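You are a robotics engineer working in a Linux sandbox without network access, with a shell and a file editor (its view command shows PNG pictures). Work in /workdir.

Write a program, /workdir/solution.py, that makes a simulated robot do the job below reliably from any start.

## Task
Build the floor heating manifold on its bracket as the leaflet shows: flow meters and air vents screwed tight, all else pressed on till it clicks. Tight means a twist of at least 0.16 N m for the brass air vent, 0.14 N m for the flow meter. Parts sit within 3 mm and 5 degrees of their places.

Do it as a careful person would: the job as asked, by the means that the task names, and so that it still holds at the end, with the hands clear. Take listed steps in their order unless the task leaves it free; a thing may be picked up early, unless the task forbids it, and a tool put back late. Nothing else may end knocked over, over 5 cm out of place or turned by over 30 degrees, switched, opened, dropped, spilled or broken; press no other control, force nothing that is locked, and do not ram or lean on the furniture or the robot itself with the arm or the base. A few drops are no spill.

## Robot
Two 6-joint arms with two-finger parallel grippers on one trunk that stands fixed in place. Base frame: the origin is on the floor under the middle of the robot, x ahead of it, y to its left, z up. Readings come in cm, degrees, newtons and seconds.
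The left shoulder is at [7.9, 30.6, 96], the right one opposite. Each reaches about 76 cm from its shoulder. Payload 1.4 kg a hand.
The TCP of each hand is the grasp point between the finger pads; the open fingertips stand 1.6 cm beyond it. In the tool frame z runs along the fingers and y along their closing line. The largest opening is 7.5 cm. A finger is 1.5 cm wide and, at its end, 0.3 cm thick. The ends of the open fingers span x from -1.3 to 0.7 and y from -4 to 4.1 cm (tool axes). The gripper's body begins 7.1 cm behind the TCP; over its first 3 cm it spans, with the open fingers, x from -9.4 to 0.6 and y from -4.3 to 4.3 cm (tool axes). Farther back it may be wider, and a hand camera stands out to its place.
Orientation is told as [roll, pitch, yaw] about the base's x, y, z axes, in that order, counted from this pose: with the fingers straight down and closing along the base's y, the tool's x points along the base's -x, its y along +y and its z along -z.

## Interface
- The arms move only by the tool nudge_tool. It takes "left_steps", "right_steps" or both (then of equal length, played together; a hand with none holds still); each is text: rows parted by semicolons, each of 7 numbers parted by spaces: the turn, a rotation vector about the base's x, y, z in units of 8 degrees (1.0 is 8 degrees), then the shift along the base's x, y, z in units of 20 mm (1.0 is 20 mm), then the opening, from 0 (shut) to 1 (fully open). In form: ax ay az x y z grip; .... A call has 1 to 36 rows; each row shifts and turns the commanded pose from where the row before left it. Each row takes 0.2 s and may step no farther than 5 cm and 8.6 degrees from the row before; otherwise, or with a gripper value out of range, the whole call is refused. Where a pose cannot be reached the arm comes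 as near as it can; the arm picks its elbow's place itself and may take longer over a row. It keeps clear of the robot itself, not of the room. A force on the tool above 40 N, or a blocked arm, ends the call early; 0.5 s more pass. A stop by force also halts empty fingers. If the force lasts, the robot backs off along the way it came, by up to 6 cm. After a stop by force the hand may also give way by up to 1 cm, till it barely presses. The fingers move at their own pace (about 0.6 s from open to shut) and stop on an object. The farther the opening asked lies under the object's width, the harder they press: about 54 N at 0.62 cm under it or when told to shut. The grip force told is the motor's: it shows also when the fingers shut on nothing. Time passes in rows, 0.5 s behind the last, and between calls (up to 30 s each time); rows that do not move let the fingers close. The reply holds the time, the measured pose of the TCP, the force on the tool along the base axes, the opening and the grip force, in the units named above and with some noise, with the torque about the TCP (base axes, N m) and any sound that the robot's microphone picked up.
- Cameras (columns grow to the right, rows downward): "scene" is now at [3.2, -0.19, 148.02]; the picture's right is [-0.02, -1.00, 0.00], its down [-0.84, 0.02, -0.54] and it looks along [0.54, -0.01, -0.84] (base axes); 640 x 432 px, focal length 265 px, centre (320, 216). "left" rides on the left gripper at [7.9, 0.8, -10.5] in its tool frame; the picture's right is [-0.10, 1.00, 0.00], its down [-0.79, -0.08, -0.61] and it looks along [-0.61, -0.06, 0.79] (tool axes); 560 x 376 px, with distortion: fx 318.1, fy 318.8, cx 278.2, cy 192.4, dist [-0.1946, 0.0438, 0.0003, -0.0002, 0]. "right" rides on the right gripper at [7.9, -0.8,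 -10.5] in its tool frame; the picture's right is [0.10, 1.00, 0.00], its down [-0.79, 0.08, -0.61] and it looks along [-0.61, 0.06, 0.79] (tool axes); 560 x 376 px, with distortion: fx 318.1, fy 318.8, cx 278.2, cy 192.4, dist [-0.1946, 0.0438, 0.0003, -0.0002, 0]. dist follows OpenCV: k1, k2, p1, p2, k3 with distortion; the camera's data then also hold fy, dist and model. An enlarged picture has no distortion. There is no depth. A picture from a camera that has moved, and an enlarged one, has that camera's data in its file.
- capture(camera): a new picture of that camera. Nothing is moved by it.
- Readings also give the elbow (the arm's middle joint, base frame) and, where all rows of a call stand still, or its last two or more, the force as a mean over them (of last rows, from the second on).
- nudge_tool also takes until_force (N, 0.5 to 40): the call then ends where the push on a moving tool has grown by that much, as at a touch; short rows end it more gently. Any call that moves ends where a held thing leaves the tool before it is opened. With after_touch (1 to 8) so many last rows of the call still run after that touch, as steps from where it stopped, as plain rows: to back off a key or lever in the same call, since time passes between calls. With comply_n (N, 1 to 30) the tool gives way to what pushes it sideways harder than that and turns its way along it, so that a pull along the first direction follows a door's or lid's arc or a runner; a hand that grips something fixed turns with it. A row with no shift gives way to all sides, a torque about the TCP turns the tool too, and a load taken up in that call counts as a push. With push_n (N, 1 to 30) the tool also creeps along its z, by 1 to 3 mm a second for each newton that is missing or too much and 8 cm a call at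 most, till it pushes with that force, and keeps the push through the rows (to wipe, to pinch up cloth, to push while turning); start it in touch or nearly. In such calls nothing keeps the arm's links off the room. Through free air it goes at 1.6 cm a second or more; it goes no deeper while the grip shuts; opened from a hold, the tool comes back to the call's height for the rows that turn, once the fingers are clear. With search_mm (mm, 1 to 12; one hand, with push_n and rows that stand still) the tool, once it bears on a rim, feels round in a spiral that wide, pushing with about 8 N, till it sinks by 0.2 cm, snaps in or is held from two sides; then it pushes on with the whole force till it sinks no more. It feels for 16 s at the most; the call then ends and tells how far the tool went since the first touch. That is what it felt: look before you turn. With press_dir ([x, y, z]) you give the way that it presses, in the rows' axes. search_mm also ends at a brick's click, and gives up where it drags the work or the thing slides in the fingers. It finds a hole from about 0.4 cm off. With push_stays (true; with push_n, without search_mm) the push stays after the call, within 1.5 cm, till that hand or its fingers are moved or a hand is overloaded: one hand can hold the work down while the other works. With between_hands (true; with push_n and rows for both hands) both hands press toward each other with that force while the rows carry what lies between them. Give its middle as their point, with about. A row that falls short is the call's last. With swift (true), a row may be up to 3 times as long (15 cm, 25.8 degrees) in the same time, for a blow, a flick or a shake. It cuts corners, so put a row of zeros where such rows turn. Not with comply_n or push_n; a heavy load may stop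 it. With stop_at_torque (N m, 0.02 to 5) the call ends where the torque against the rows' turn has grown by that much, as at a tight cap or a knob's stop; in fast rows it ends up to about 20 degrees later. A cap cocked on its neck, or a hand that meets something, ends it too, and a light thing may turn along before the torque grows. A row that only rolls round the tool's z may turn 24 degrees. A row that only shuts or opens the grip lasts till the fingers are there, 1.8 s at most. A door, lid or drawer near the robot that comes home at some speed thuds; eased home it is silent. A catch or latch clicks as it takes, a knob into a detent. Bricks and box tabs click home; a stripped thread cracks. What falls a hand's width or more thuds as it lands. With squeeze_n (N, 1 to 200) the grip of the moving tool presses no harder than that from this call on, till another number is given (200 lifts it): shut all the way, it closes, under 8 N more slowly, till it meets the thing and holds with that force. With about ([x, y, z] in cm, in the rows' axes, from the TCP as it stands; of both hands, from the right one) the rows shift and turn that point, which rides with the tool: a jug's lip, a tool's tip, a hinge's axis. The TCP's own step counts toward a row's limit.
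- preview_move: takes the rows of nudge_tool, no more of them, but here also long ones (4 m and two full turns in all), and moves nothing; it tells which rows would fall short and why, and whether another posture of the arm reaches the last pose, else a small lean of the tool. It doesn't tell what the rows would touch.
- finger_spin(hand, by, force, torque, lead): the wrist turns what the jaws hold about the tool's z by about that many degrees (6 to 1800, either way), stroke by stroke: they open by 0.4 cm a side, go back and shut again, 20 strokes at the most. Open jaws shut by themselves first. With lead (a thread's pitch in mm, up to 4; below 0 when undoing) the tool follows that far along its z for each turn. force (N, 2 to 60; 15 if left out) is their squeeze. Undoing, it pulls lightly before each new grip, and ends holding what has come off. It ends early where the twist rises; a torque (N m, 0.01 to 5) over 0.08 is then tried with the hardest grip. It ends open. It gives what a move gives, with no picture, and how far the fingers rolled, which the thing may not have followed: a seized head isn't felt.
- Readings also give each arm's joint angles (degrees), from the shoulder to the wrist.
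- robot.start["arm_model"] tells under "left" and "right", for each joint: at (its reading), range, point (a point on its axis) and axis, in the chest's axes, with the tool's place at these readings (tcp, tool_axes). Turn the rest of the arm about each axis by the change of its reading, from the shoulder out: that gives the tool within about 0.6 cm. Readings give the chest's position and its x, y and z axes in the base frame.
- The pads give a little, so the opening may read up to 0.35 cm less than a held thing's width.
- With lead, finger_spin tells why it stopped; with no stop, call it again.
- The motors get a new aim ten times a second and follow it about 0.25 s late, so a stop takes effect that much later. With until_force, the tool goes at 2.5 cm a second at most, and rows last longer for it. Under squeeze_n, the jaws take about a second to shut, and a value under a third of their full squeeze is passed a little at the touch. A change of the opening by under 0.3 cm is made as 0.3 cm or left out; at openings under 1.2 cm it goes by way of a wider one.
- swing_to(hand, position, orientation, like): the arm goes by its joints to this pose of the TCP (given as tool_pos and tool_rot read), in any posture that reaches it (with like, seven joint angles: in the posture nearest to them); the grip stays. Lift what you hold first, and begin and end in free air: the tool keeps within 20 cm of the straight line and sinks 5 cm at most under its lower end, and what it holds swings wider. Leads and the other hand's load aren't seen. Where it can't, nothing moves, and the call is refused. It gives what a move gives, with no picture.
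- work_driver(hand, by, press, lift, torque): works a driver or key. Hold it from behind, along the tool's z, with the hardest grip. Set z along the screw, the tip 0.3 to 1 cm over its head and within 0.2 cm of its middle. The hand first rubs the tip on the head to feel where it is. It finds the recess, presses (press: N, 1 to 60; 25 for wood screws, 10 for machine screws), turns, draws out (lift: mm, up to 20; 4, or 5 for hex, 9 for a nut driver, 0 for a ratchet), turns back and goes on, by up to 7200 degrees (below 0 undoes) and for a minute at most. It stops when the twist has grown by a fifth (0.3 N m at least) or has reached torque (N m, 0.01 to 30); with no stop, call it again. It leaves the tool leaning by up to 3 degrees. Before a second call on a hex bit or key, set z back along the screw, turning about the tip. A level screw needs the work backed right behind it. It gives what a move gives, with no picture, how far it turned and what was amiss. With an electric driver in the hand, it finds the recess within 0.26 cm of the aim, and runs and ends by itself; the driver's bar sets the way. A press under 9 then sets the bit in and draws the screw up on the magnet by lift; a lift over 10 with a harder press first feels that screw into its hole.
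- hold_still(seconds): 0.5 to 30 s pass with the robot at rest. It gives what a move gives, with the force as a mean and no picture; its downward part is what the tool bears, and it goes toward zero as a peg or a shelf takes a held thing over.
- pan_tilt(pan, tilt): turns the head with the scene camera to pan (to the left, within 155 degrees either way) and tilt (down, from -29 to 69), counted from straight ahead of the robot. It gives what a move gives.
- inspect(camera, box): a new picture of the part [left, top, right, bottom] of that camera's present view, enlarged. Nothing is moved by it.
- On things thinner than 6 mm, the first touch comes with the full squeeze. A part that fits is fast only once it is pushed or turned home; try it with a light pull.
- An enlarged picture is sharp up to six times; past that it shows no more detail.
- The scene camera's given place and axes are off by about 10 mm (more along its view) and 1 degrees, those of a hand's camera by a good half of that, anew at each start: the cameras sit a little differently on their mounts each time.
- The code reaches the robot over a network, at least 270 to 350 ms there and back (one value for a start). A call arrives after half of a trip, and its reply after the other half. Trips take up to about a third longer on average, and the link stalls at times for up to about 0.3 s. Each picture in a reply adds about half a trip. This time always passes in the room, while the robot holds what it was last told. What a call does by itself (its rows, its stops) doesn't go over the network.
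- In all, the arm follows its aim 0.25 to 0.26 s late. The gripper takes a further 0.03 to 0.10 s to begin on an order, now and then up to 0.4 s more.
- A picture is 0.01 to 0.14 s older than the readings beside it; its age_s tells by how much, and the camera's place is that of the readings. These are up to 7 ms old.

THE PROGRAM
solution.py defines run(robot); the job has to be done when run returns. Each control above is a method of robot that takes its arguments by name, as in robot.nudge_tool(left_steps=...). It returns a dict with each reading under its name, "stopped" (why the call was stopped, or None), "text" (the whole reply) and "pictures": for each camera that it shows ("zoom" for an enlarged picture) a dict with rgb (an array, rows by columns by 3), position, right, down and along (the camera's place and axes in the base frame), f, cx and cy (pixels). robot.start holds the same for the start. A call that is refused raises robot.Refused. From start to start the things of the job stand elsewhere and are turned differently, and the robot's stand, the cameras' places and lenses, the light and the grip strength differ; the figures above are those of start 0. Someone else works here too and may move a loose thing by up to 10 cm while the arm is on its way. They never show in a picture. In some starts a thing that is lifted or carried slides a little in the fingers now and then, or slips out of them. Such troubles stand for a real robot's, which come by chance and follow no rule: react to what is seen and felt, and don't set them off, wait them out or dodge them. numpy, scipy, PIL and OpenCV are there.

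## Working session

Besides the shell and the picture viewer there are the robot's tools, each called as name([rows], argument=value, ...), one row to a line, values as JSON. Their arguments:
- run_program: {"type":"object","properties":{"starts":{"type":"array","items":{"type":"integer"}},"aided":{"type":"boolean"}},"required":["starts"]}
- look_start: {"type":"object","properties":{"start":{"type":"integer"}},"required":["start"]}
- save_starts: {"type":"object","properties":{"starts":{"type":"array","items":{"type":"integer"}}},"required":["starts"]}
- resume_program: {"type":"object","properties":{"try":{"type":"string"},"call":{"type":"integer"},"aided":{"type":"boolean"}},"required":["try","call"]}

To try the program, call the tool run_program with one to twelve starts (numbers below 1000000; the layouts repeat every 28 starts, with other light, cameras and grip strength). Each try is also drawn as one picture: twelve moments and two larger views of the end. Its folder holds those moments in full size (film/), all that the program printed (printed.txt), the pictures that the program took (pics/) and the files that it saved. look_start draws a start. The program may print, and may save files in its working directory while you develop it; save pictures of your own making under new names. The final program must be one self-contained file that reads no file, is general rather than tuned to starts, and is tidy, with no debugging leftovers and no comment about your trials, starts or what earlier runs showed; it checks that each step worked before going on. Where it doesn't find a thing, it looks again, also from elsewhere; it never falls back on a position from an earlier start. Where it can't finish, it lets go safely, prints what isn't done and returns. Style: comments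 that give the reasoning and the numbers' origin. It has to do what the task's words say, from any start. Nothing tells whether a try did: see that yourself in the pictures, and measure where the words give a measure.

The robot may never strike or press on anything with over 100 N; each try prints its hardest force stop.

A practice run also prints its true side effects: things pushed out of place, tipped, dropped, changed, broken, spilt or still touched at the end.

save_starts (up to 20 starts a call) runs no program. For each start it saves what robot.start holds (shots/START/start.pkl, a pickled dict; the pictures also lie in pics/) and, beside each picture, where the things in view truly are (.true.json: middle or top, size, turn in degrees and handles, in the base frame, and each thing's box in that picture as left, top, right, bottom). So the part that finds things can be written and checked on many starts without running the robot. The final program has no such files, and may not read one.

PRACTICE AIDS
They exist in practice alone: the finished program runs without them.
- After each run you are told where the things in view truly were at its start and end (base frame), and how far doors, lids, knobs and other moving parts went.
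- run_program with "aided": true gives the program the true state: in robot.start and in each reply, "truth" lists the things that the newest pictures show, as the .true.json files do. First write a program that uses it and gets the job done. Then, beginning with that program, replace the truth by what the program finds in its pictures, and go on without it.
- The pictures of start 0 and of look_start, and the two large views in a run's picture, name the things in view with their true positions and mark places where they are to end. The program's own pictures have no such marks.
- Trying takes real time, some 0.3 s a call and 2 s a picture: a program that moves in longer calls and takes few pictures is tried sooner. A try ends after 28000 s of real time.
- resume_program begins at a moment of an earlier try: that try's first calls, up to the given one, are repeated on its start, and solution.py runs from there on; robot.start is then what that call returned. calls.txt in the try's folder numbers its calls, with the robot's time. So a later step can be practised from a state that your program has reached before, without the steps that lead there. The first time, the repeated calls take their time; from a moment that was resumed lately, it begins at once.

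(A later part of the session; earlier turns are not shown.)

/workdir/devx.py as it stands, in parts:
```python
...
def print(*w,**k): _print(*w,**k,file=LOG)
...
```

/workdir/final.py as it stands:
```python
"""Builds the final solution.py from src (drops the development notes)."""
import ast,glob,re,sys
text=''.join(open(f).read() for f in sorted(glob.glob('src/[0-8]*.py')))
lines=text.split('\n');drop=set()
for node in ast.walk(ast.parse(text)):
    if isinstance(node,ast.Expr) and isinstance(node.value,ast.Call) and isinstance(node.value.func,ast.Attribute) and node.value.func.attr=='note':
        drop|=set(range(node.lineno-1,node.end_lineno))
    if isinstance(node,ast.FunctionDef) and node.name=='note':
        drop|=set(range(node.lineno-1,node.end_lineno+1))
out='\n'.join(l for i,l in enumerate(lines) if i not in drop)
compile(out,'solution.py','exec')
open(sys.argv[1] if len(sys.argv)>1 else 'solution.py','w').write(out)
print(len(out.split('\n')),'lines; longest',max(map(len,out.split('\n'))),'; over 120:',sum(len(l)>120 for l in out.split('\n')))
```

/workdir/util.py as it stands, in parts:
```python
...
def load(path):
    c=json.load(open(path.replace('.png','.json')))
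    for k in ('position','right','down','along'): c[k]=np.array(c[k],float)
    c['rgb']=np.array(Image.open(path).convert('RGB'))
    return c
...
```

```bash
cd /workdir; ls runs | tail -50; python - <<'E'
import json,glob
f=sorted(glob.glob('shots/*/pics/*scene.true.json'))[:1]
print(f)
print(json.dumps(json.load(open(f[0])),indent=0)[:3000])
E
```

```text
061_start20
061_start21
061_start22
061_start23
061_start24
061_start25
061_start26
061_start27
062_start21
062_start23
062_start26
063_start140
064_start141
064_start142
064_start143
064_start144
064_start145
064_start146
064_start147
064_start148
065_start200
065_start201
065_start202
065_start203
065_start204
065_start205
065_start206
065_start207
065_start208
065_start209
066_start210
066_start211
066_start212
066_start213
066_start214
066_start215
066_start216
066_start217
066_start218
066_start219
066_start220
066_start221
067_start141
068_start147
069_start222
069_start223
069_start224
069_start225
069_start226
069_start227
['shots/0/pics/000_scene.true.json']
{
"time_s": 0.0,
"things": [
{
"name": "red flow bar",
"centre": [
49.3,
28.2,
78.3
],
"size": [
30.9,
3.5,
7.1
],
"yaw": 23.0,
"tilt": 0,
"foot_top_z": [
74.8,
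81.9
],
"box": [
210,
176,
243,
257
]
},
{
"name": "blue return bar",
"centre": [
52.4,
20.8,
78.3
],
"size": [
30.9,
3.5,
7.1
],
"yaw": 23.0,
"tilt": 0,
"foot_top_z": [
74.8,
81.9
],
"box": [
233,
169,
269,
247
]
},
{
"name": "flow meter",
"centre": [
68.7,
-28.8,
78.6
],
"size": [
2.6,
2.6,
6.4
],
"yaw": -97.0,
"tilt": 0,
"foot_top_z": [
75.4,
81.8
],
"box": [
389,
157,
399,
172
]
},
{
"name": "flow meter",
"centre": [
68.0,
-34.7,
78.6
],
"size": [
2.6,
2.6,
6.4
],
"yaw": -97.0,
"tilt": 0,
"foot_top_z": [
75.4,
81.8
],
"box": [
406,
158,
416,
173
]
},
{
"name": "flow meter",
"centre": [
67.2,
-40.7,
78.6
],
"size": [
2.6,
2.6,
6.4
],
"yaw": -97.0,
"tilt": 0,
"foot_top_z": [
75.4,
81.8
],
"box": [
423,
159,
434,
173
]
},
{
"name": "red locking collar",
"centre": [
45.2,
4.8,
74.9
],
"size": [
3.2,
3.2,
1.8
],
"yaw": -81.0,
"tilt": 0,
"foot_top_z": [
74.0,
75.8
],
"box": [
294,
222,
305,
234
]
},
{
"name": "red locking collar",
"centre": [
41.5,
-7.4,
74.9
],
"size": [
3.2,
3.2,
1.8
],
"yaw": -108.0,
"tilt": 0,
"foot_top_z": [
74.0,
75.8
],
"box": [
333,
232,
344,
244
]
},
{
"name": "red locking collar",
"centre": [
44.7,
-14.5,
74.9
],
"size": [
3.2,
3.2,
1.8
],
"yaw": -66.0,
"tilt": 0,
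"foot_top_z": [
74.0,
75.8
],
"box": [
355,
223,
366,
234
]
},
{
"name": "brass air vent",
"centre": [
62.7,
-28.1,
78.3
],
"size": [
3.3,
3.3,
5.8
],
"yaw": -97.0,
"tilt": 0,
"foot_top_z": [
75.4,
81.2
],
"box": [
390,
170,
402,
184
]
},
{
"name": "brass air vent",
"centre": [
61.3,
-40.0,
78.3
],
"size": [
3.3,
3.3,
5.8
],
"yaw": -97.0,
"tilt": 0,
"foot_top_z": [
75.4,
81.2
]
},
{
"name": "white valve head",
"centre": [
44.8,
-20.9,
76.7
],
"size": [
4.0,
4.0,
5.4
],
"yaw": -63.0,
"tilt": 0,
"foot_top_z": [
74.0,
79.4
],
"box": [
374,
216,
389,
235
]
},
{
"name": "white valve head",
"centre": [
46.9,
-34.9,
76.7
],
"size": [
4.0,
4.0,
5.4
],
"yaw": -100.0,
"tilt": 0,
"foot_top_z": [
74.0,
79.4
],
"box": [
415,
212,
421,
228
]
},
{
"name": "white valve head",
"centre": [
43.7,
-44.6,
76.7
],
"size": [
4.0,
4.0,
5.4
],
"yaw": -88.0,
"tilt": 0,
"foot_top_z": [
74.0,
79.4
],
"box": [
447,
218,
461,
236
]
},
{
"name": "red thermometer",
"centre": [
56.2,
-27.3,
75.8
],
"size": [
4.0,
4.0,
3.3
],
"yaw": -97.0,
"tilt": 0,
"foot_top_z": [
74.2,
77.5
],
"box": [
389,
190,
402,
201
]
},
{
"name": "blue thermometer",
"centre": [
54.8,
-39.2,
75.8
],
"size": [
4.0,
4.0,
3.3
],
"yaw": -97.0,
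"tilt": 0,
"foot_top_z": [
74.2,
77.5
],
"box": [
431,
194,
438,
204
]
},
{
"name": "bar rest",
"centre": [
51.5,
24.8,
75.3
],
"size": [
15.0,
22.0,
2.6
],
"yaw": -67.0,
"tilt": 0,
"foot_top_z": [
74.0,
76.6
],
"box": [
209,
182,
272,
249
]
}
]
}
```

```bash
cd /workdir; cp solution.py tmp/solution_final_backup.py; cat > solution.py <<'E'
def run(robot):
    r = robot.capture(camera='scene')
    tr = r['truth']
    tr = tr['things'] if isinstance(tr, dict) and 'things' in tr else tr
    for t in tr:
        print(t['name'], t['centre'], 'tilt', t['tilt'], t.get('foot_top_z'), t.get('size'), t.get('yaw'))
E
```

```text
(no output)
```

resume_program(try="069_start222", call=894, aided=true)

```text
start 222: the program ran to its end; ended at 1950 s after 1 calls; force stops 0; side effects: none; picture: runs/070_start222/film.png
truly, at the start (base frame, cm): red flow bar middle [52.9, 31.0, 78.3], turned -1.0 degrees; blue return bar middle [52.8, 23.0, 78.3], turned -1.0 degrees; flow meter middle [63.0, -26.8, 78.6], turned -87.0 degrees; flow meter middle [63.3, -32.8, 78.6], turned -87.0 degrees; flow meter middle [63.6, -38.8, 78.6], turned -87.0 degrees; red locking collar middle [51.5, 13.1, 74.9], turned -75.0 degrees; red locking collar middle [45.8, 0.4, 74.9], turned -89.0 degrees; red locking collar middle [42.5, -8.7, 74.9], turned -66.0 degrees; brass air vent middle [57.0, -27.1, 78.3], turned -87.0 degrees; brass air vent middle [57.6, -39.1, 78.3], turned -87.0 degrees; white valve head middle [43.1, -21.2, 76.7], turned -57.0 degrees; white valve head middle [42.2, -28.9, 76.7], turned -95.0 degrees; white valve head middle [43.3, -41.4, 76.7], turned -70.0 degrees; red thermometer middle [50.5, -27.4, 75.8], turned -87.0 degrees; blue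 thermometer middle [51.2, -39.4, 75.8], turned -87.0 degrees; bar rest middle [53.6, 27.0, 75.3], turned -91.0 degrees
truly, at the end (base frame, cm): red flow bar middle [62.5, -5.8, 84.3], turned -90.0 degrees; blue return bar middle [52.5, -5.8, 80.3], turned -90.0 degrees; flow meter middle [62.5, -1.0, 89.0], turned -57.0 degrees; flow meter middle [62.5, -6.5, 89.0], turned -42.0 degrees; flow meter middle [62.5, -12.0, 89.0], turned 115.0 degrees; red locking collar middle [62.5, -12.0, 87.9], turned -76.0 degrees; red locking collar middle [62.5, -1.0, 87.9], turned -76.0 degrees; red locking collar middle [62.5, -6.5, 87.9], turned -57.0 degrees; brass air vent middle [62.5, -18.3, 88.7], turned -78.0 degrees; brass air vent middle [52.4, -18.3, 84.7], turned -110.0 degrees; white valve head middle [52.5, -1.0, 84.9], turned -20.0 degrees; white valve head middle [52.4, -6.5, 84.9], turned -96.0 degrees; white valve head middle [52.3, -12.1, 84.9], turned -73.0 degrees; red thermometer middle [62.5, 5.3, 87.5], turned -88.0 degrees; blue thermometer middle [52.6, 5.3, 83.5], turned -102.0 degrees; bar rest middle [53.6, 27.0, 75.3], turned -91.0 degrees
red flow bar [62.5, -5.8, 84.3] tilt 0 [80.7, 87.8] [30.9, 3.5, 7.1] -90.0
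blue return bar [52.5, -5.8, 80.3] tilt 0 [76.7, 83.8] [30.9, 3.5, 7.1] -90.0
flow meter [62.5, -1.0, 89.0] tilt 0 [85.8, 92.2] [2.6, 2.6, 6.4] -57.0
flow meter [62.5, -6.5, 89.0] tilt 0 [85.8, 92.2] [2.6, 2.6, 6.4] -42.0
flow meter [62.5, -12.0, 89.0] tilt 0 [85.8, 92.2] [2.6, 2.6, 6.4] 115.0
red locking collar [62.5, -12.0, 87.9] tilt 0 [87.0, 88.8] [3.2, 3.2, 1.8] -76.0
red locking collar [62.5, -1.0, 87.9] tilt 0 [87.0, 88.8] [3.2, 3.2, 1.8] -76.0
red locking collar [62.5, -6.5, 87.9] tilt 0 [87.0, 88.8] [3.2, 3.2, 1.8] -57.0
brass air vent [62.5, -18.3, 88.7] tilt 0 [85.8, 91.6] [3.3, 3.3, 5.8] -78.0
brass air vent [52.4, -18.3, 84.7] tilt 0 [81.8, 87.6] [3.3, 3.3, 5.8] -110.0
white valve head [52.5, -1.0, 84.9] tilt 2 [82.1, 87.6] [4.0, 4.0, 5.4] -20.0
white valve head [52.4, -6.5, 84.9] tilt 2 [82.1, 87.7] [4.0, 4.0, 5.4] -96.0
white valve head [52.3, -12.1, 84.9] tilt 4 [82.1, 87.8] [4.0, 4.0, 5.4] -73.0
red thermometer [62.5, 5.3, 87.5] tilt 1 [85.8, 89.2] [4.0, 4.0, 3.3] -88.0
blue thermometer [52.6, 5.3, 83.5] tilt 1 [81.8, 85.2] [4.0, 4.0, 3.3] -102.0
bar rest [53.6, 27.0, 75.3] tilt 0 [74.0, 76.6] [15.0, 22.0, 2.6] -91.0
```

```bash
cd /workdir; head -3 solution.py; python final.py; cmp solution.py tmp/solution_065.py && cmp solution.py tmp/solution_final_backup.py && echo restored; ls src; wc -l src/*; grep -n "def " solution.py | sed -n 1,250p
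```

```text
def run(robot):
    r = robot.capture(camera='scene')
    tr = r['truth']
2256 lines; longest 120 ; over 120: 0
restored
00_base.py
10_shape.py
20_view.py
25_models.py
28_find.py
30_chain.py
40_arm.py
45_plan.py
50_cell.py
55_survey.py
60_fitter.py
70_job.py
    95 src/00_base.py
   150 src/10_shape.py
   217 src/20_view.py
   184 src/25_models.py
   179 src/28_find.py
    61 src/30_chain.py
   248 src/40_arm.py
   157 src/45_plan.py
   208 src/50_cell.py
   191 src/55_survey.py
   344 src/60_fitter.py
   242 src/70_job.py
  2276 total
27:def rot(vector):
32:def rotvec(R):
36:def pose(position=(0, 0, 0), R=None):
44:def flat(position, yaw=0.0):
48:def inv(T):
52:def carry(T, points):
56:def nudged(T, step, about=None):
63:def lifted(T, height):
67:def gap(goal, T):
72:def norm(v):
76:def unit(v):
80:def yaw_of(T):
84:def lean_of(T):
88:def wrap(angle):
92:def attitude(azimuth, tilt):
102:    def __init__(self):
107:    def solid(self, corners):
112:    def outline(self, corners, closed=True):
117:    def box(self, xs, ys, zs, edges='top sides bottom'):
127:    def beam(self, size, radius, ys):
136:    def ring(self, radius, z, at=(0, 0), faces=None):
141:    def paint(self, colour, point, normal=UP):
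144:    def paint_round(self, colour, radius, z, normal, at=(0, 0)):
150:    def lathe(self, profile, at=(0, 0), rings=None, rounded=()):
165:    def edges(self, eye, step):
193:    def hides(self, points, eye, grow=-0.02):
213:    def bounds(self):
217:    def middle(self, T=np.eye(4)):
220:    def size(self):
223:    def large(self):
226:    def colour(self):
229:    def heart(self):
234:    def hull(self):
242:    def distance(self, points):
252:    def __init__(self, picture):
263:    def project(self, points):
275:    def rays(self, pixels):
282:    def box_round(self, point, width):
289:    def grain(self, blur):
297:    def inside(self, pixels, margin=2):
300:    def sample(self, image, pixels):
309:    def __init__(self, view, shape, in_camera, covers=(), spacing=4.0):
331:    def __len__(self):
334:    def pixels(self, in_camera):
337:    def normals(self, in_camera):
341:    def snap(self, in_camera, reach):
370:    def __init__(self, view, shape, place, covers=()):
373:    def trace(self, x, spacing=4.0):
377:    def slopes(self, trace, x, sigma):
387:    def __init__(self, sights, sigma, search=True):
395:    def search(self, span=2.6, budget=40000):
434:    def refine(self, x, reaches):
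478:def bracket_shape():
504:def bar_shape(colour):
542:def turned_shape(profile, rings, colours, marks=(), rounded=()):
554:def dial_shape(colour):
560:def slab_shape(length, width, bottom, top):
567:def block_shape():
574:def rest_shape():
583:def trunk_shape():
623:def finger_shape(width):
627:        def at(points):
642:def camera_mount(side):
651:def colour_maps(view, cast):
653:    def above(value, softness):
676:def refit(view, camera, shape, T, sigma, covers=()):
683:def attitudes(shape):
691:def spun(T):
697:def centred(shape, R, point):
702:def lattice(xs, ys):
709:    def __init__(self, view, camera, cast, fingers=()):
715:    def explain(self, things, masked=True):
727:    def discount(self, earlier):
732:    def margin(self, point):
737:    def bare(self, points):
742:    def colour_at(self, points):
749:    def pixels(self, T, points, shifts):
753:    def mean(self, values, pixels):
758:    def tint(self, shape, T, shifts=np.zeros((1, 3))):
760:        def share(colour, points):
779:    def outline(self, shape, T, shifts):
789:    def guesses(self, shape, rests, shifts):
800:    def sweep(self, shape, rests):
813:    def judge(self, shape, T, sigma):
818:    def best(self, shape, guesses, count, sigma, alike=2):
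830:def turn_about(axis, a, b):
838:    def __init__(self, model, chest):
849:    def frames(self, q):
859:    def forward(self, q):
862:    def levers(self, q, point):
867:    def inverse(self, T):
915:    def __init__(self, robot, side):
936:    def joints(self):
943:    def width(self):
946:    def force(self):
949:    def bears(self):
953:    def listen(self, reply):
957:    def clicked(self):
960:    def here(self):
965:    def fading(self, q):
969:    def pose_at(self, q, errors=None):
977:    def joints_for(self, T, rounds=3):
984:    def outlook(self, q):
993:    def doubt(self, q):
998:    def learn(self, q, T, noise):
1005:    def look(self, thing=None):
1018:    def send(self, aims, rest=0, **options):
1043:    def jump(self, q):
1055:    def follow(self, path, push=(0, 0, 0), rest=2, **options):
1072:    def strain(self, q, force):
1077:    def paced(self, path_at, pace):
1085:    def within_reach(self, T):
1093:    def straight(self, goal, pace=2.0, start=None):
1099:    def toward(self, goal, pace=2.0):
1107:    def swing(self, start, end, pace):
1114:        def at(share):
1125:    def move(self, path, rest=2):
1132:    def hand(self, opening, squeeze=200):
1158:def pinches(*stations, length=None):
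1185:    def __init__(self, name, T, level=False, shape=None):
1193:    def middle(self):
1196:    def stands_in(self, seat):
1200:def chain_of(*corners, step=0.8):
1206:def hand_points(arm, width):
1225:def room(points, things, far=3.0):
1236:def wrist_room(arm, T, things):
1245:def grip_pose(foot, grip, azimuth, tilt):
1252:def opening_for(width):
1256:def ease(arm, T):
1265:def comforts(arm, foot, grip, rise, things, tilts=TILTS, azimuths=AZIMUTHS, looking=True):
1304:    def __init__(self, robot):
1308:    def named(self, name, fixed=False):
1311:    def obstacles(self, *but):
1316:    def covers(self, arm, T, but, width=None):
1325:    def see_hand(self, arm, view, q, give=0.0):
1328:        def fit_from(T, sigma):
1342:    def locate_hand(self, arm, view, q):
1349:    def fit_thing(self, arm, view, q, thing, P, play):
1358:    def locate_thing(self, arm, view, q, thing, play):
1383:    def check_hold(self, arm, view, q):
1397:    def calibrate_mount(self, arm):
1403:    def calibrate(self, arm, bracket):
1417:    def clearance(self, arm, T, but=None, width=None):
1425:    def standoff(self, arm, T, but=None):
1427:        def free(share):
1434:    def raised(self, arm, T, height):
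1443:    def route(self, arm, first, goal):
1455:    def low_route(self, arm, first, goal):
1468:    def travel(self, arm, goal, rest=3):
1479:    def park(self, arm):
1489:    def make_way_for(self, arm):
1509:    def head_shot(self, point, width):
1514:    def find_bracket(self):
1536:    def occupant(self, name, seat, heights):
1545:    def missing(self, name):
1548:    def candidates(self, shots, name, rests, sigma):
1555:    def vacant(self, thing):
1561:    def find_upright(self, shots, name, level):
1571:    def go_to_see(self, thing):
1589:    def hand_shot(self, thing):
1603:    def examine(self, far, name, T):
1628:    def search(self, shots):
1646:    def survey(self, wanted=None):
1705:def sweep_from(comfort, start):
1713:def regripped(place, plan):
1721:    def settings(self, arm, grip, things, seat):
1730:    def plans(self, arm, grip, things, seat):
1752:    def plan(self, things, seat):
1763:    def settle(self, arm, goal, point, within=0.15):
1774:    def grasp(self, arm, thing, grip):
1779:    def take(self, plan):
1783:        def at():
1813:    def lift(self, arm):
1817:    def align(self, arm, seat, height):
1828:    def lower(self, arm, seat, height):
1831:    def gauge(self, arm, seat):
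1839:    def felt(self, arm, seat):
1843:    def sink(self, arm, seat, aim):
1858:    def enter(self, arm, seat):
1869:    def holds(self, arm, seat, height):
1877:    def start_thread(self, arm, seat, felt, angle):
1890:    def push_for(self, arm, force):
1896:    def press(self, arm, seat):
1913:    def release(self, arm, opening):
1919:    def put(self, arm, T):
1930:    def in_place(self, arm, thing):
1939:    def inspect(self, arm, thing):
1949:    def arc(self, arm, foot, grip, tilt, first, last):
1953:    def best_stroke(self, thing, foot, handy):
1968:    def turn(self, thing, foot, stroke, last, **options):
1985:    def screw(self, thing, seat, handy):
2025:def steps(bracket):
2041:    def faults(self):
2045:    def prepare(self):
2056:    def bring(self, plan, seat):
2073:    def stopovers(self, name, seat):
2079:    def relay(self, name, seat, least):
2093:    def lays_of_bar(self, bar):
2103:    def lays_of_part(self, thing, seat):
2120:    def turning(self, thing, seat):
2147:    def turn_over(self, things, seat):
2158:    def choose(self, name, seat):
2175:    def mount(self, name, seat):
2192:    def free_hands(self):
2206:    def recover(self, name, seat):
2216:    def do_step(self, name, where, seat):
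2232:    def build(self):
2253:def run(robot):
```

```bash
cd /workdir; sed -n 1690,2256p solution.py | cut -c1-125 | head -330
```

```text
    'collar': Fitting(5.2, 3.8, 3.25, 0.0),
    'valve head': Fitting(1.15, 1.15, 0.75, 0.3),
    'blue thermometer': Fitting(2.0, 2.0, 1.55, 0.4),
    'red thermometer': Fitting(2.0, 2.0, 1.55, 0.4),
}
# The grips to turn the threaded parts by: deep enough for the pads not to roll off when they slip.
THREADED = {'flow meter': [Grip(1.0, 0.55, 2.54, 28)], 'air vent': [Grip(2.1, 0.8, 3.24, 27), Grip(3.0, 0.8, 3.24, 27)]}
THREAD = 1080                                   # degrees from loose to home
TIGHT = 0.22                                    # N m: a good third more than is asked for the vents
WRIST_FORCE = 19.0                              # N across the fingers; under much more the wrist counts as blocked

Plan = namedtuple('Plan', 'merit arm thing grip tilt take_azimuth set_azimuth end_azimuth')
Stroke = namedtuple('Stroke', 'merit arm grip tilt first last')


def sweep_from(comfort, start):
    """The azimuth up to which the hand can turn clockwise from AZIMUTHS[start], by 120 degrees at most."""
    end = start
    while end > max(0, start - 16) and comfort[end - 1] > 0.2:
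        end -= 1
    return AZIMUTHS[end]


def regripped(place, plan):
    """The place, spun about the part's axis by as much as the plan turns the part."""
    return place @ flat([0, 0, 0], plan.set_azimuth - plan.take_azimuth)


class Fitter(Surveyor):
    """The skills that the job is made of."""

    def settings(self, arm, grip, things, seat):
        """The tilts at which this arm can set one of these like things into the seat, and their rows of comforts."""
        name = things[0].name
        sets = comforts(arm, seat, grip, FITTINGS[name].clear + 1.0, self.obstacles(*things) + [Thing(name, seat)]
                        + [thing for thing in things if not thing.stands_in(seat)])
        if name not in THREADED:                # a level hand cannot press down hard enough
            sets *= np.clip((80 - TILTS[:, None]) / 20, 0.1, 1)
        return TILTS[sets.any(1)], sets[sets.any(1)]

    def plans(self, arm, grip, things, seat):
        """The ways for this arm to bring one of these like things to the seat with this grip."""
        tilts, sets = self.settings(arm, grip, things, seat)
        if not len(tilts):
            return
        for thing in sorted(things, key=lambda thing: norm((thing.pose - seat)[:3, 3])):
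            takes, puts = comforts(arm, thing.pose, grip, 2.5, self.obstacles(), tilts), sets
            one_heading = thing.shape.large() or thing.stands_in(seat)
            if one_heading:
                takes = puts = np.minimum(takes, sets)
            # Among equals, take the middle of what is possible; to start a thread, leave room to turn.
            takes, puts = (c + 0.2 * cv2.GaussianBlur(c, (0, 0), 1.5) * (c > 0) for c in (takes, puts))
            plans = []
            for tilt, take, put, comfort in zip(tilts, takes, puts, sets):
                ends = np.array([sweep_from(comfort, k) for k in range(len(AZIMUTHS))])
                put = put * (0.4 + 0.6 * np.minimum((AZIMUTHS - ends) / 75, 1) if thing.name in THREADED else 1)
                if take.any() and put.any():
                    plans.append(Plan(min(take.max(), put.max()) - 0.004 * abs(tilt - 40), arm, thing, grip, tilt,
                                      AZIMUTHS[(put if one_heading else take).argmax()], AZIMUTHS[put.argmax()],
                                      ends[put.argmax()]))
            yield from sorted(plans, key=lambda plan: -plan.merit)[:1]

    def plan(self, things, seat):
        """The first way that is comfortable, or else the best one; None if there is none."""
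        best = None
        for arm in sorted(self.arms.values(), key=lambda arm: norm(things[0].pose[:3, 3] - arm.chain.points[0])):
            for plan in (plan for grip in GRIPS[things[0].name] for plan in self.plans(arm, grip, things, seat)):
                if plan.merit > 0.8:
                    return plan
                if not best or plan.merit > 1.08 * best.merit:
                    best = plan
        return best

    def settle(self, arm, goal, point, within=0.15):
        """Goes straight to the goal; each move scatters by a millimetre, so it tries till this point is near enough."""
        for near in 3 * [within] + 3 * [0.4]:
            arm.move(arm.straight(goal, 0.8))
            miss = carry(arm.here(), point) - carry(goal, point)
            if max(norm(miss[:2]), abs(miss[2])) < near or arm.bears():
                break
        if norm(miss) > 0.8:
            arm.snags.append(goal)
            raise Trouble('%s arm stays %.1f cm off its aim' % (arm.side, norm(miss)))

    def grasp(self, arm, thing, grip):
        arm.hand(0, grip.squeeze)
        if not -0.33 < arm.width() - grip.width < 0.25:
            raise Trouble('the fingers shut to %.1f cm on the %s' % (arm.width(), thing.name))

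    def take(self, plan):
        """Closes in on a part in three steps, with a look at each, and grips it."""
        arm, thing, grip = plan.arm, plan.thing, plan.grip

        def at():
            return grip_pose(thing.pose, grip, plan.take_azimuth, plan.tilt)

        self.make_way_for(arm)
        arm.opening, arm.squeeze = opening_for(grip.width), 200
        for _ in range(3):
            noted = thing.middle()
            self.travel(arm, self.standoff(arm, at(), thing))
            self.locate_thing(arm, *arm.look(), thing, 0.4)
            if norm(thing.middle() - noted) < 1:
                break
            if not comforts(arm, thing.pose, grip, 2.5, self.obstacles(), [plan.tilt], [plan.take_azimuth]).any():
                raise Shifted('the %s is out of this grip\'s reach now' % thing.name)
        arm.move(arm.straight(lifted(at(), 1.0), 1.5), rest=3)
        self.locate_thing(arm, *arm.look(), thing, 0.2)
        for _ in range(3):
            self.settle(arm, at(), TOE)
            grounded = arm.bears()              # a fingertip is on the table: it can get no lower
            if grounded:
                arm.move(arm.straight(lifted(arm.here(), 0.2)))
            view, q = arm.look(thing)
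            self.locate_thing(arm, view, q, thing, 0.2)
            miss = carry(arm.pose_at(q), TOE) - carry(at(), TOE)
            if norm(miss[:2]) < 0.25 and (grounded or abs(miss[2]) < 0.17):
                break
        hold = inv(arm.pose_at(q)) @ thing.pose
        self.grasp(arm, thing, grip)
        hold[1, 3] -= carry(hold @ grip.frame, grip.height * UP)[1]         # the fingers have centred it
        arm.held, arm.hold, thing.level = thing, hold, False

    def lift(self, arm):
        arm.load, arm.held.aloft = FITTINGS[arm.held.name].weight, True
        arm.move(arm.toward(lifted(arm.here(), 2.5), 1.0), rest=0)

    def align(self, arm, seat, height):
        """Brings the held part over its seat, and looks till both the part and the hand are where they should be."""
        for _ in range(4):
            self.settle(arm, lifted(seat, height) @ inv(arm.hold), arm.hold[:3, 3])
            view, q = arm.look()
            self.check_hold(arm, view, q)
            self.locate_hand(arm, view, q)
            off = gap(arm.here() @ arm.hold, lifted(seat, height))
            if norm(off[:2]) < 0.15 and abs(off[2]) < 0.3 and norm(off[3:5]) < 1.2:
                break

    def lower(self, arm, seat, height):
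        arm.follow(arm.straight(lifted(seat, height) @ inv(arm.hold), 0.4))

    def gauge(self, arm, seat):
        """How far the held part is off its seat, while it touches there."""
        view, q = arm.look()
        self.check_hold(arm, view, q)
        seen = self.see_hand(arm, view, q, give=0.2)
        off = gap((seen[0] if seen else arm.here()) @ arm.hold, seat)
        return off

    def felt(self, arm, seat):
        """The seat moved sideways to where the joints feel the part in its hole: aimed there, nothing jams."""
        return pose(np.r_[gap(arm.here() @ arm.hold, seat)[:2], 0]) @ seat

    def sink(self, arm, seat, aim):
        """Lowers the held part into its hole, aiming so far beside it. If it bears on the rim, it is led round a
        spiral. Gives the seat as felt, or None if it did not go in."""
        fitting = FITTINGS[arm.held.name]
        aimed = pose(aim) @ lifted(seat, fitting.throat - 0.1)
        self.lower(arm, aimed, 0)
        for radii in ([], 0.1 + 0.017 * np.arange(30)):
            spots = [rot([0, 0, 36 * k]) @ [radius, 0, 0] for k, radius in enumerate(radii)] + [np.zeros(3)]
            arm.follow([arm.within_reach(pose(spot) @ aimed @ inv(arm.hold)) for spot in spots], push=(0, 0, -2))
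            off = self.gauge(arm, seat)
            if off[2] < fitting.throat and norm(off[:2]) < 0.45:
                for height in (fitting.loose + 0.6, fitting.loose - 0.1)[fitting.throat < fitting.loose + 0.8:]:
                    self.lower(arm, self.felt(arm, seat), height)
                return self.felt(arm, seat)

    def enter(self, arm, seat):
        """Brings the held part into its hole from above. The camera is least sure of its distance, so after a miss
        the part is lifted and aimed a little nearer or farther."""
        for shift in (0, -0.15, 0.15, -0.3, 0.3, 0):
            aim = shift * unit(arm.pose_at(arm.goal)[:3, 2] * [1, 1, 0])
            self.align(arm, pose(aim) @ seat, FITTINGS[arm.held.name].rim + 0.45)
            felt = self.sink(arm, seat, aim)
            if felt is not None:
                return felt
        raise Trouble('the %s does not go in' % arm.held.name)

    def holds(self, arm, seat, height):
        """Whether the part stays down when the hand rises by 7 mm, which pulls with about 5 N."""
        self.lower(arm, seat, height + 0.7)
        stays = self.gauge(arm, seat)[2] < height + 0.25
        if stays:
            self.lower(arm, seat, height)
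        return stays

    def start_thread(self, arm, seat, felt, angle):
        """Turns the part that lies in its hole while pushing lightly, till its thread has caught."""
        loose = FITTINGS[arm.held.name].loose
        for _ in range(3):
            turned = [felt @ flat([0, 0, loose - 0.1], a) for a in np.arange(0, angle - 1, -7.5)]
            arm.follow([arm.within_reach(T @ inv(arm.hold)) for T in turned], push=(0, 0, -4))
            if self.holds(arm, felt @ flat([0, 0, 0], angle), loose):
                arm.held.caught, arm.held.turned = True, -angle
                return
            arm.move([arm.within_reach(lifted(T, 0.9) @ inv(arm.hold)) for T in turned[::-1]])
            felt = self.enter(arm, seat)
        raise Trouble('the thread of the %s does not catch' % arm.held.name)

    def push_for(self, arm, force):
        """A push of this size, as nearly downward as the weak wrist can bear: the rest goes along the fingers."""
        fingers = arm.chain.forward(arm.goal)[:3, 2]
        lean = max(0.0, np.arccos(-fingers[2]) - np.arcsin(WRIST_FORCE / max(force, WRIST_FORCE)))
        return force * (np.sin(lean) * unit(fingers * [1, 1, 0]) - np.cos(lean) * UP)

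    def press(self, arm, seat):
        """Pushes the held part harder and harder till it clicks, but stays under the robot's force stop of 40 N.
        It is wriggled meanwhile, so that neither it nor the joints stick."""
        arm.load, home = 0.0, lifted(seat, FITTINGS[arm.held.name].loose - 0.1)
        twist = 0 if arm.held.shape.large() else 3.5
        wriggle = [arm.within_reach(nudged(home, np.r_[0, 0, 0, turn]) @ inv(arm.hold)) for turn in
                   ((1, 0, twist), (0, 1, 0), (-1, 0, -twist), (0, -1, 0), (0, 0, 0))]
        for force in range(0, 55, 5):
            arm.follow(wriggle if force > 5 else wriggle[-1:], push=self.push_for(arm, force), rest=1)
            if arm.clicked() or norm(arm.force()) > 32:
                break
        arm.follow(wriggle[-1:])
        if not (arm.clicked() or self.holds(arm, seat, 0.0)):
            self.lower(arm, home, 0)
            raise Trouble('the %s does not click' % arm.held.name)
        arm.held.caught = True

    def release(self, arm, opening):
        thing, arm.held, arm.load = arm.held, None, 0.0
        arm.hand(opening)
        arm.move(arm.toward(lifted(arm.pose_at(arm.goal), 0.8), 1.0), rest=0)
        arm.move(arm.toward(self.standoff(arm, arm.pose_at(arm.goal), thing)), rest=3)

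    def put(self, arm, T):
        """Sets the held part down at pose T, where it need not enter anything, and lets go."""
        thing = arm.held
        self.lift(arm)
        self.travel(arm, lifted(T, 2.5) @ inv(arm.hold))
        self.align(arm, T, 1.2)
        self.lower(arm, T, -0.1)
        thing.pose, thing.aloft = T if thing.shape.large() else spun(T), False
        self.release(arm, opening_for(arm.width()))
        self.locate_thing(arm, *arm.look(), thing, 0.6)

    def in_place(self, arm, thing):
        """Whether this hand's camera sees a thing at the bracket at its noted pose."""
        view, q = arm.look()
        self.locate_hand(arm, view, q)
        T = arm.pose_at(q)
        _, fit = refit(view, T @ arm.mount, thing.shape, thing.pose, [0.1, 0.1, 0.3, 0.5, 0.5, 0],
                       self.covers(arm, T, thing))
        return fit.support > 0.4 and norm(fit.x[:3]) < 0.3

    def inspect(self, arm, thing):
        """Makes sure of a mounted part: from where the hand has let go of it, or else from elsewhere."""
        if not (arm and self.in_place(arm, thing)):
            arm = self.go_to_see(thing)
            if not (arm and self.in_place(arm, thing)):
                thing.caught = False
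                raise Trouble('the %s is not in its place' % thing.name)

    # ---- threads: the wrist cannot roll about an upright axis this far out, so the whole hand swings round the part

    def arc(self, arm, foot, grip, tilt, first, last):
        return [arm.within_reach(grip_pose(foot, grip, azimuth, tilt))
                for azimuth in np.linspace(first, last, int(abs(last - first) / 8) + 2)[1:]]

    def best_stroke(self, thing, foot, handy):
        """The grip that allows the widest swing; the arm that is already there counts a little more."""
        strokes = []
        for arm, grip in product(self.arms.values(), THREADED[thing.name]):
            for tilt, comfort in zip(TILTS, comforts(arm, foot, grip, 0.8, self.obstacles(), looking=False)):
                for k in np.flatnonzero(comfort > 0.2):
                    last = sweep_from(comfort, k)
                    least = comfort[(AZIMUTHS >= last) & (AZIMUTHS <= AZIMUTHS[k])].min()
                    merit = (AZIMUTHS[k] - last) * (1 + least) * (1.2 if arm is handy else 1) - 0.3 * abs(tilt - 45)
                    strokes.append(Stroke(merit, arm, grip, tilt, AZIMUTHS[k], last))
        stroke = max(strokes, key=lambda stroke: stroke.merit, default=None)
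        if not stroke or stroke.first - stroke.last < 20:
            raise Trouble('no hand can turn the %s' % thing.name)
        return stroke

    def turn(self, thing, foot, stroke, last, **options):
        """Grips a part, swings round it to the azimuth last and lets go. Gives the azimuth reached, and whether
        the twist stopped the swing."""
        _, arm, grip, tilt, first, _ = stroke
        self.settle(arm, grip_pose(foot, grip, first, tilt), TOE, 0.25)
        self.grasp(arm, thing, grip)
        stopped = False
        try:
            arm.follow(self.arc(arm, foot, grip, tilt, first, last), **options)
        except Trouble as trouble:
            if 'torque' not in str(trouble):
                raise
            stopped = True
        reached = np.degrees(np.arctan2(*(inv(foot) @ arm.here())[1::-1, 2]))
        arm.hand(opening_for(grip.width))
        return reached, stopped

    def screw(self, thing, seat, handy):
        """Turns a started thread home, till the twist stops stroke after stroke. Gives the arm that did it."""
        foot = lifted(seat, FITTINGS[thing.name].loose / 2)
        _, arm, grip, tilt, first, last = stroke = self.best_stroke(thing, foot, handy)
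        self.make_way_for(arm)
        arm.opening = opening_for(grip.width)
        middle = (first + last) / 2
        self.travel(arm, self.standoff(arm, grip_pose(foot, grip, middle, tilt), thing))
        self.locate_hand(arm, *arm.look())
        arm.move(arm.straight(grip_pose(lifted(foot, 0.8), grip, middle, tilt), 1.5))
        self.locate_hand(arm, *arm.look())
        arm.move(self.arc(arm, lifted(foot, 0.8), grip, tilt, middle, first))
        self.locate_hand(arm, *arm.look())
        # The joints' friction can feign a stop. A true one recurs within the pads' give of 12 degrees: it must do so
        # once near the thread's end, and four times before that.
        stops, limit = 0, thing.turned + 1.5 * THREAD
        while stops < (2 if thing.turned > THREAD - 40 else 5):
            if thing.turned > limit:
                raise Trouble('the %s does not get tight' % thing.name)
            reached, stopped = self.turn(thing, foot, stroke, last, stop_at_torque=TIGHT)
            stops = (stops + 1 if first - reached < 12 else 1) if stopped else 0
            thing.turned += first - reached
            arm.move(self.arc(arm, foot, grip, tilt, reached, first), rest=0)
        # A stop lets the hand recoil, which may ease the thread. So the last stroke is a plain one: its squeeze
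        # lets the pads slip at about 0.35 N m, twice what is asked and still gentle.
        reached, _ = self.turn(thing, foot, stroke, max(last, first - 35))
        arm.move(self.arc(arm, foot, grip, tilt, reached, middle), rest=0)
        self.release(arm, opening_for(grip.width))
        return arm


# --------------------------------------------------------------------------------------------------------- the job

# The parts that the leaflet shows in one picture may be mounted in any order: if one kind cannot be got at, the
# other is done first, which makes room.
```

```bash
cd /workdir; sed -n 2020,2256p solution.py; for d in runs/066_start21[89] runs/066_start22[01] runs/069_start22*; do echo $d $(tail -1 $d/calls.txt); done; ls runs/069_start222/pics | head -5; nproc
```

```text
STAGES = (('blue bar', 'red bar'), ('flow meter', 'air vent'), ('collar',), ('valve head',),
          ('red thermometer', 'blue thermometer'))
ROUNDS, TRIES = 3, 3                            # for each stage, and for each step within a round


def steps(bracket):
    """The leaflet's steps in their order, as (part, its place in words, its seat)."""
    blue, red = (bracket @ pose(RAILS[colour]) for colour in ('blue', 'red'))
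    ports = list(zip(('left', 'middle', 'right'), PORTS))
    bars = (('red', red), ('blue', blue))
    return ([('blue bar', 'front rail', blue), ('red bar', 'rear rail', red)]
            + [('flow meter', word + ' socket', red @ pose([0, y, BODY + 0.1])) for word, y in ports]
            + [('air vent', word + ' bar', bar @ pose([0, VENT_PORT, BODY + 0.1])) for word, bar in bars]
            + [('collar', word + ' meter', red @ pose([0, y, BODY + 1.3])) for word, y in ports]
            + [('valve head', word + ' boss', blue @ pose([0, y, BODY + 0.45])) for word, y in ports]
            + [(word + ' thermometer', word + ' bar', bar @ pose([0, POCKET, BODY + 0.1])) for word, bar in bars])


class Job(Fitter):
    """Builds the manifold step by step; a step that goes wrong is tried again from a fresh look at the table."""

    def faults(self):
        """What may cut a step short: a trouble, a refused call, or a picture that leaves a fit without any data."""
        return Trouble, self.robot.Refused, ValueError

    def prepare(self):
        for arm in self.arms.values():
            self.calibrate_mount(arm)
            self.park(arm)
        bracket = self.find_bracket()
        self.steps, self.mishap = steps(bracket), None
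        for arm in self.arms.values():
            self.make_way_for(arm)
            self.calibrate(arm, bracket)
        self.survey()

    def bring(self, plan, seat):
        """Takes a part and sets it loosely into this place. Gives the seat, turned the way the part is held: as
        seen and as felt."""
        arm, thing, fitting = plan.arm, plan.thing, FITTINGS[plan.thing.name]
        self.take(plan)
        turned, arm.heard = regripped(seat, plan), ''
        if thing.stands_in(seat) and (thing.pose - seat)[2, 3] < fitting.throat:
            felt = self.felt(arm, turned)
        else:
            self.lift(arm)
            self.travel(arm, lifted(turned, fitting.clear + 1.2) @ inv(arm.hold))
            if fitting.clear > fitting.rim + 0.2:
                self.align(arm, turned, fitting.clear + 0.5)
            felt = self.enter(arm, turned)
        thing.pose, thing.aloft = lifted(seat, fitting.loose), False
        return turned, felt

    def stopovers(self, name, seat):
        """Free holes in which such a part can stand while it changes hands."""
        kin = [other for other in FITTINGS if FITTINGS[other] == FITTINGS[name] and not SHAPES[name].large()]
        return [place for part, _, place in self.steps if part in kin and place is not seat
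                and all(norm(thing.pose[:3, 3] - place[:3, 3]) > 1 for thing in self.things)]

    def relay(self, name, seat, least):
        """Where one arm cannot well reach both a part and its seat, the part is first put within the other's reach."""
        legs = []
        for place in self.stopovers(name, seat):
            first = self.plan(self.named(name), place)
            second = first and self.plan([Thing(name, lifted(place, FITTINGS[name].loose))], seat)
            if second and min(first.merit, second.merit) > least:
                legs.append((min(first.merit, second.merit), first, place))
        if legs:
            _, first, place = max(legs, key=lambda leg: leg[0])
            self.bring(first, place)
            self.release(first.arm, opening_for(first.grip.width))
        return bool(legs)

    def lays_of_bar(self, bar):
        """Poses in which a bar could be laid on its rest, each with its promise. Upright is best. On its side it is
        best far from the bracket, with its bosses turned toward the robot."""
        others = [other for other in self.things if other is not bar and not other.shape.slab]
        for rest, lean, x in product(self.named('rest'), FALLEN[bar.name][1], (4, 0, -4)):
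            for turn in {0, lean / 5}:
                T = rest.pose @ flat([x, 0, RIBS + BODY / 2], turn) @ pose(R=rot([0, lean, 0])) @ pose(-BODY / 2 * UP)
                if room(carry(T, bar.shape.hull()), others) > 1.5:
                    yield (0.1 + 0.001 * abs(turn) if lean else 1) + 0.005 * x, T

    def lays_of_part(self, thing, seat):
        """The same for a small part: well within the bare table near the robot, and so that it can be brought on to
        its seat from there."""
        spots = {np.argmax(np.minimum(self.leeway, 6) - 0.25 * np.linalg.norm(self.bare - [41, y, TABLE], axis=1))
                 for y in range(-36, 37, 12)}
        ways = [(arm, grip, *self.settings(arm, grip, [thing], seat))
                for arm, grip in product(self.arms.values(), GRIPS[thing.name])]
        things = self.obstacles(thing)
        for spot, lean, heading in product(self.bare[list(spots)], FALLEN[thing.name][1], range(0, 360, 30)):
            T = flat(spot, heading) @ pose(R=rot([0, lean, 0])) @ pose(-thing.shape.middle())
            T = lifted(T, TABLE - carry(T, thing.shape.hull())[:, 2].min())
            if room(carry(T, thing.shape.hull()), things[1:]) > 1.5:
                onward = [np.minimum(comforts(arm, T, grip, 2.5, things, tilts, [0])[:, 0], sets.max(1)).max()
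                          for arm, grip, tilts, sets in ways if len(tilts)]
                # Short ways count more: the part is carried low and not near the table's edges.
                yield (0.1 + min(max(onward, default=0), 0.5)) * np.exp(-norm(spot - thing.middle()) / 40), T

    def turning(self, thing, seat):
        """The best way to pick up a fallen part and lay it down anew, as (plan, its new pose), or None."""
        picks, best, tilts = [], None, np.arange(-180, 180, 5)
        for arm, grip in product(self.arms.values(), FALLEN[thing.name][0]):
            # Across its axis a part can be gripped from all round, from end to end only in one way.
            around = np.arange(-180, 180, 15) if lean_of(grip.frame) < 1 else np.zeros(1, int)
            takes = np.minimum(comforts(arm, thing.pose, grip, 2.5, self.obstacles(), tilts, around), 0.6)
            picks += [(arm, grip, around, tilts[takes.any(1)], takes[takes.any(1)])] if takes.any() else []
        if not picks:
            return None
        lays = self.lays_of_bar(thing) if thing.shape.large() else self.lays_of_part(thing, seat)
        for promise, T in sorted(lays, key=lambda lay: -lay[0]):
            if best and best[0].merit > 0.5 * promise:
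                break
            for arm, grip, around, tilts, takes in picks:
                # A bar keeps its heading in the hand; a turned part is spun so that the closing line is level.
                sides = around if thing.shape.large() else around[around % 180 == 0]
                puts = comforts(arm, T, grip, 2.5, self.obstacles(thing), tilts, sides, looking=False)
                if thing.shape.large():
                    takes = puts = np.minimum(takes, puts)
                both = np.minimum(takes.max(1), puts.max(1)) * promise
                k = both.argmax()
                if both[k] > (best[0].merit if best else 0):
                    azimuths = around[takes[k].argmax()], sides[puts[k].argmax()]
                    best = Plan(both[k], arm, thing, grip, tilts[k], *azimuths, None), T
        return best

    def turn_over(self, things, seat):
        """The hand must come at a part in the same way when it takes it and when it sets it. If the part lies so
        that this cannot be, it is laid down in a better way."""
        for thing in things:
            turning = thing.name in FALLEN and self.turning(thing, seat)
            if turning:
                self.take(turning[0])
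                self.put(turning[0].arm, regripped(turning[1], turning[0]))
                return True
        return False

    def choose(self, name, seat):
        """The way to bring a part to this seat; one that stands there already comes first."""
        things = [thing for thing in self.named(name) if thing.stands_in(seat)] or self.named(name)
        if not things:
            raise Trouble('no %s is in sight' % name)
        plan = self.plan(things, seat)
        for _ in range(3):
            if plan and (plan.merit > 0.15 or things[0].stands_in(seat)):
                break
            if not (self.relay(name, seat, plan.merit + 0.1 if plan else -1)
                    or self.turn_over([thing for thing in things if not (plan and thing.level)], seat)):
                break
            plan = self.plan(things, seat)
        if not plan:
            raise Trouble('no hand can bring the %s to its place' % name)
        return plan

    def mount(self, name, seat):
        arm, thing = None, next((thing for thing in self.named(name) if thing.caught and thing.stands_in(seat)), None)
        if not thing:
            plan = self.choose(name, seat)
            arm, thing = plan.arm, plan.thing
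            turned, felt = self.bring(plan, seat)
            if name in THREADED:
                self.start_thread(arm, turned, felt, plan.end_azimuth - plan.set_azimuth)
            else:
                self.press(arm, felt)
            self.release(arm, opening_for(plan.grip.width))
        if name in THREADED:
            arm = self.screw(thing, seat, arm)
        thing.pose = seat
        self.inspect(arm, thing)
        thing.fixed = True

    def free_hands(self):
        """Sets back what a hand still holds, unless it stands in its hole, and takes both hands clear."""
        for arm in self.arms.values():
            with suppress(*self.faults()):
                if arm.held:
                    arm.hand(0, arm.squeeze)    # this tells if the fingers are empty
                    if arm.held.aloft:
                        self.put(arm, arm.held.pose)
            with suppress(*self.faults()):
                if arm.opening < 1 or self.clearance(arm, arm.here()) < 1:
                    self.release(arm, opening_for(arm.width()) if arm.opening < 1 else arm.opening)
            with suppress(*self.faults()):
                self.park(arm)

    def recover(self, name, seat):
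        """After a mishap the part may be anywhere, also in its hole or a neighbouring one."""
        self.things = [thing for thing in self.things
                       if thing.name != name or thing.fixed or thing.caught or thing.level]
        for place in [seat] + self.stopovers(name, seat):
            if self.missing(name) and not any(thing.stands_in(place) and thing.name == name for thing in self.things):
                thing = self.occupant(name, place, {0.0, FITTINGS[name].loose, FITTINGS[name].rim})
                self.things += [thing] if thing else []
        self.survey(wanted=name)

    def do_step(self, name, where, seat):
        """Mounts one part, looking at the table anew after each mishap. Tells whether it is in its place."""
        for _ in range(TRIES):
            try:
                if self.mishap:
                    self.recover(*self.mishap)
                self.mishap = None
                self.mount(name, seat)
                return True
            except self.faults() as trouble:
                print('%s, %s: %s' % (name, where, trouble))
                if not (self.mishap or isinstance(trouble, Shifted)):
                    self.mishap = name, seat
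                self.free_hands()
        return False

    def build(self):
        """Does the stages in their order, up to the first that cannot be finished. Gives the steps that are left."""
        try:
            self.prepare()
        except self.faults() as trouble:
            print(trouble)
            self.free_hands()
            return steps(np.eye(4))
        left = self.steps
        for stage in STAGES:
            for name in stage * ROUNDS:
                for step in [step for step in left if step[0] == name]:
                    if not self.do_step(*step):
                        break
                    left = [other for other in left if other is not step]
            if any(step[0] in stage for step in left):
                break
        self.free_hands()
        return left


def run(robot):
    left = Job(robot).build()
    print('Not done: ' + '; '.join('%s (%s)' % step[:2] for step in left) if left else 'The manifold is built.')
runs/066_start218 967 2220.6 s nudge_tool
runs/066_start219 937 2101.1 s nudge_tool
runs/066_start220 870 1930.1 s nudge_tool
runs/066_start221 827 1853.9 s nudge_tool
runs/069_start222 894 1949.0 s nudge_tool
runs/069_start223 881 1946.6 s nudge_tool
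runs/069_start224 893 2022.1 s nudge_tool
runs/069_start225 855 1982.4 s nudge_tool
runs/069_start226 873 1939.0 s nudge_tool
runs/069_start227 798 1854.6 s nudge_tool
000_left.json
000_left.png
000_right.json
000_right.png
000_scene.json
2
```

```bash
cd /workdir; python - <<'E'
s=open('tmp/solution_065.py').read()
s=s.replace("def run(robot):\n","""def run(robot):
    if 'truth' in robot.start:
        tr = robot.capture(camera='scene')['truth']
        print('; '.join('%s %s tilt %s' % (t['name'], t['centre'], t['tilt']) for t in (tr['things'] if isinstance(tr, dict) else tr)))
        return
""")
open('solution.py','w').write(s); open('tmp/probe_guard.py','w').write(s)
E
tail -8 solution.py
```

```text
def run(robot):
    if 'truth' in robot.start:
        tr = robot.capture(camera='scene')['truth']
        print('; '.join('%s %s tilt %s' % (t['name'], t['centre'], t['tilt']) for t in (tr['things'] if isinstance(tr, dict) else tr)))
        return
    left = Job(robot).build()
    print('Not done: ' + '; '.join('%s (%s)' % step[:2] for step in left) if left else 'The manifold is built.')
```

resume_program(try="069_start227", call=798, aided=true)

```text
start 227: the program ran to its end; ended at 1855 s after 1 calls; force stops 0; side effects: none; picture: runs/071_start227/film.png
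truly, at the start (base frame, cm): red flow bar middle [51.9, 24.3, 78.3], turned 2.0 degrees; blue return bar middle [52.2, 16.3, 78.3], turned 2.0 degrees; flow meter middle [59.1, -31.5, 78.6], turned -75.0 degrees; flow meter middle [60.7, -37.3, 78.6], turned -75.0 degrees; flow meter middle [62.2, -43.0, 78.6], turned -75.0 degrees; red locking collar middle [40.1, 1.6, 74.9], turned -99.0 degrees; red locking collar middle [40.2, -7.5, 74.9], turned -72.0 degrees; red locking collar middle [39.7, -15.8, 74.9], turned -67.0 degrees; brass air vent middle [53.3, -33.0, 78.3], turned -75.0 degrees; brass air vent middle [56.4, -44.6, 78.3], turned -75.0 degrees; white valve head middle [35.7, -22.1, 76.7], turned -92.0 degrees; white valve head middle [38.9, -29.1, 76.7], turned -70.0 degrees; white valve head middle [36.6, -39.1, 76.7], turned -72.0 degrees; red thermometer middle [47.0, -34.7, 75.8], turned -75.0 degrees; blue thermometer middle [50.2, -46.3, 75.8], turned -75.0 degrees; drilled parts block middle [54.6, -38.9, 75.1], turned -75.0 degrees
truly, at the end (base frame, cm): red flow bar middle [57.5, -5.8, 84.3], turned -90.0 degrees; blue return bar middle [47.5, -5.8, 80.3], turned -90.0 degrees; flow meter middle [57.5, -1.0, 89.0], turned -61.0 degrees; flow meter middle [57.5, -6.5, 89.0], turned -15.0 degrees; flow meter middle [57.5, -12.0, 89.0], turned -13.0 degrees; red locking collar middle [57.5, -1.0, 87.9], turned -127.0 degrees; red locking collar middle [57.5, -6.5, 87.9], turned -81.0 degrees; red locking collar middle [57.5, -12.0, 87.9], turned -36.0 degrees; brass air vent middle [57.6, -18.3, 88.7], turned -67.0 degrees; brass air vent middle [47.6, -18.3, 84.7], turned -75.0 degrees; white valve head middle [47.5, -1.0, 84.8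], turned -54.0 degrees; white valve head middle [47.5, -6.5, 84.8], turned 5.0 degrees; white valve head middle [47.5, -12.0, 84.9], turned -72.0 degrees; red thermometer middle [57.4, 5.3, 87.5], turned -74.0 degrees; blue thermometer middle [47.5, 5.3, 83.6], turned -97.0 degrees; drilled parts block middle [54.6, -38.9, 75.1], turned -75.0 degrees
red flow bar [57.5, -5.8, 84.3] tilt 0; blue return bar [47.5, -5.8, 80.3] tilt 0; flow meter [57.5, -1.0, 89.0] tilt 0; flow meter [57.5, -6.5, 89.0] tilt 0; flow meter [57.5, -12.0, 89.0] tilt 0; red locking collar [57.5, -1.0, 87.9] tilt 0; red locking collar [57.5, -6.5, 87.9] tilt 0; red locking collar [57.5, -12.0, 87.9] tilt 0; brass air vent [57.6, -18.3, 88.7] tilt 0; brass air vent [47.6, -18.3, 84.7] tilt 0; white valve head [47.5, -1.0, 84.8] tilt 0; white valve head [47.5, -6.5, 84.8] tilt 1; white valve head [47.5, -12.0, 84.9] tilt 0; red thermometer [57.4, 5.3, 87.5] tilt 1; blue thermometer [47.5, 5.3, 83.6] tilt 1; drilled parts block [54.6, -38.9, 75.1] tilt 0
```

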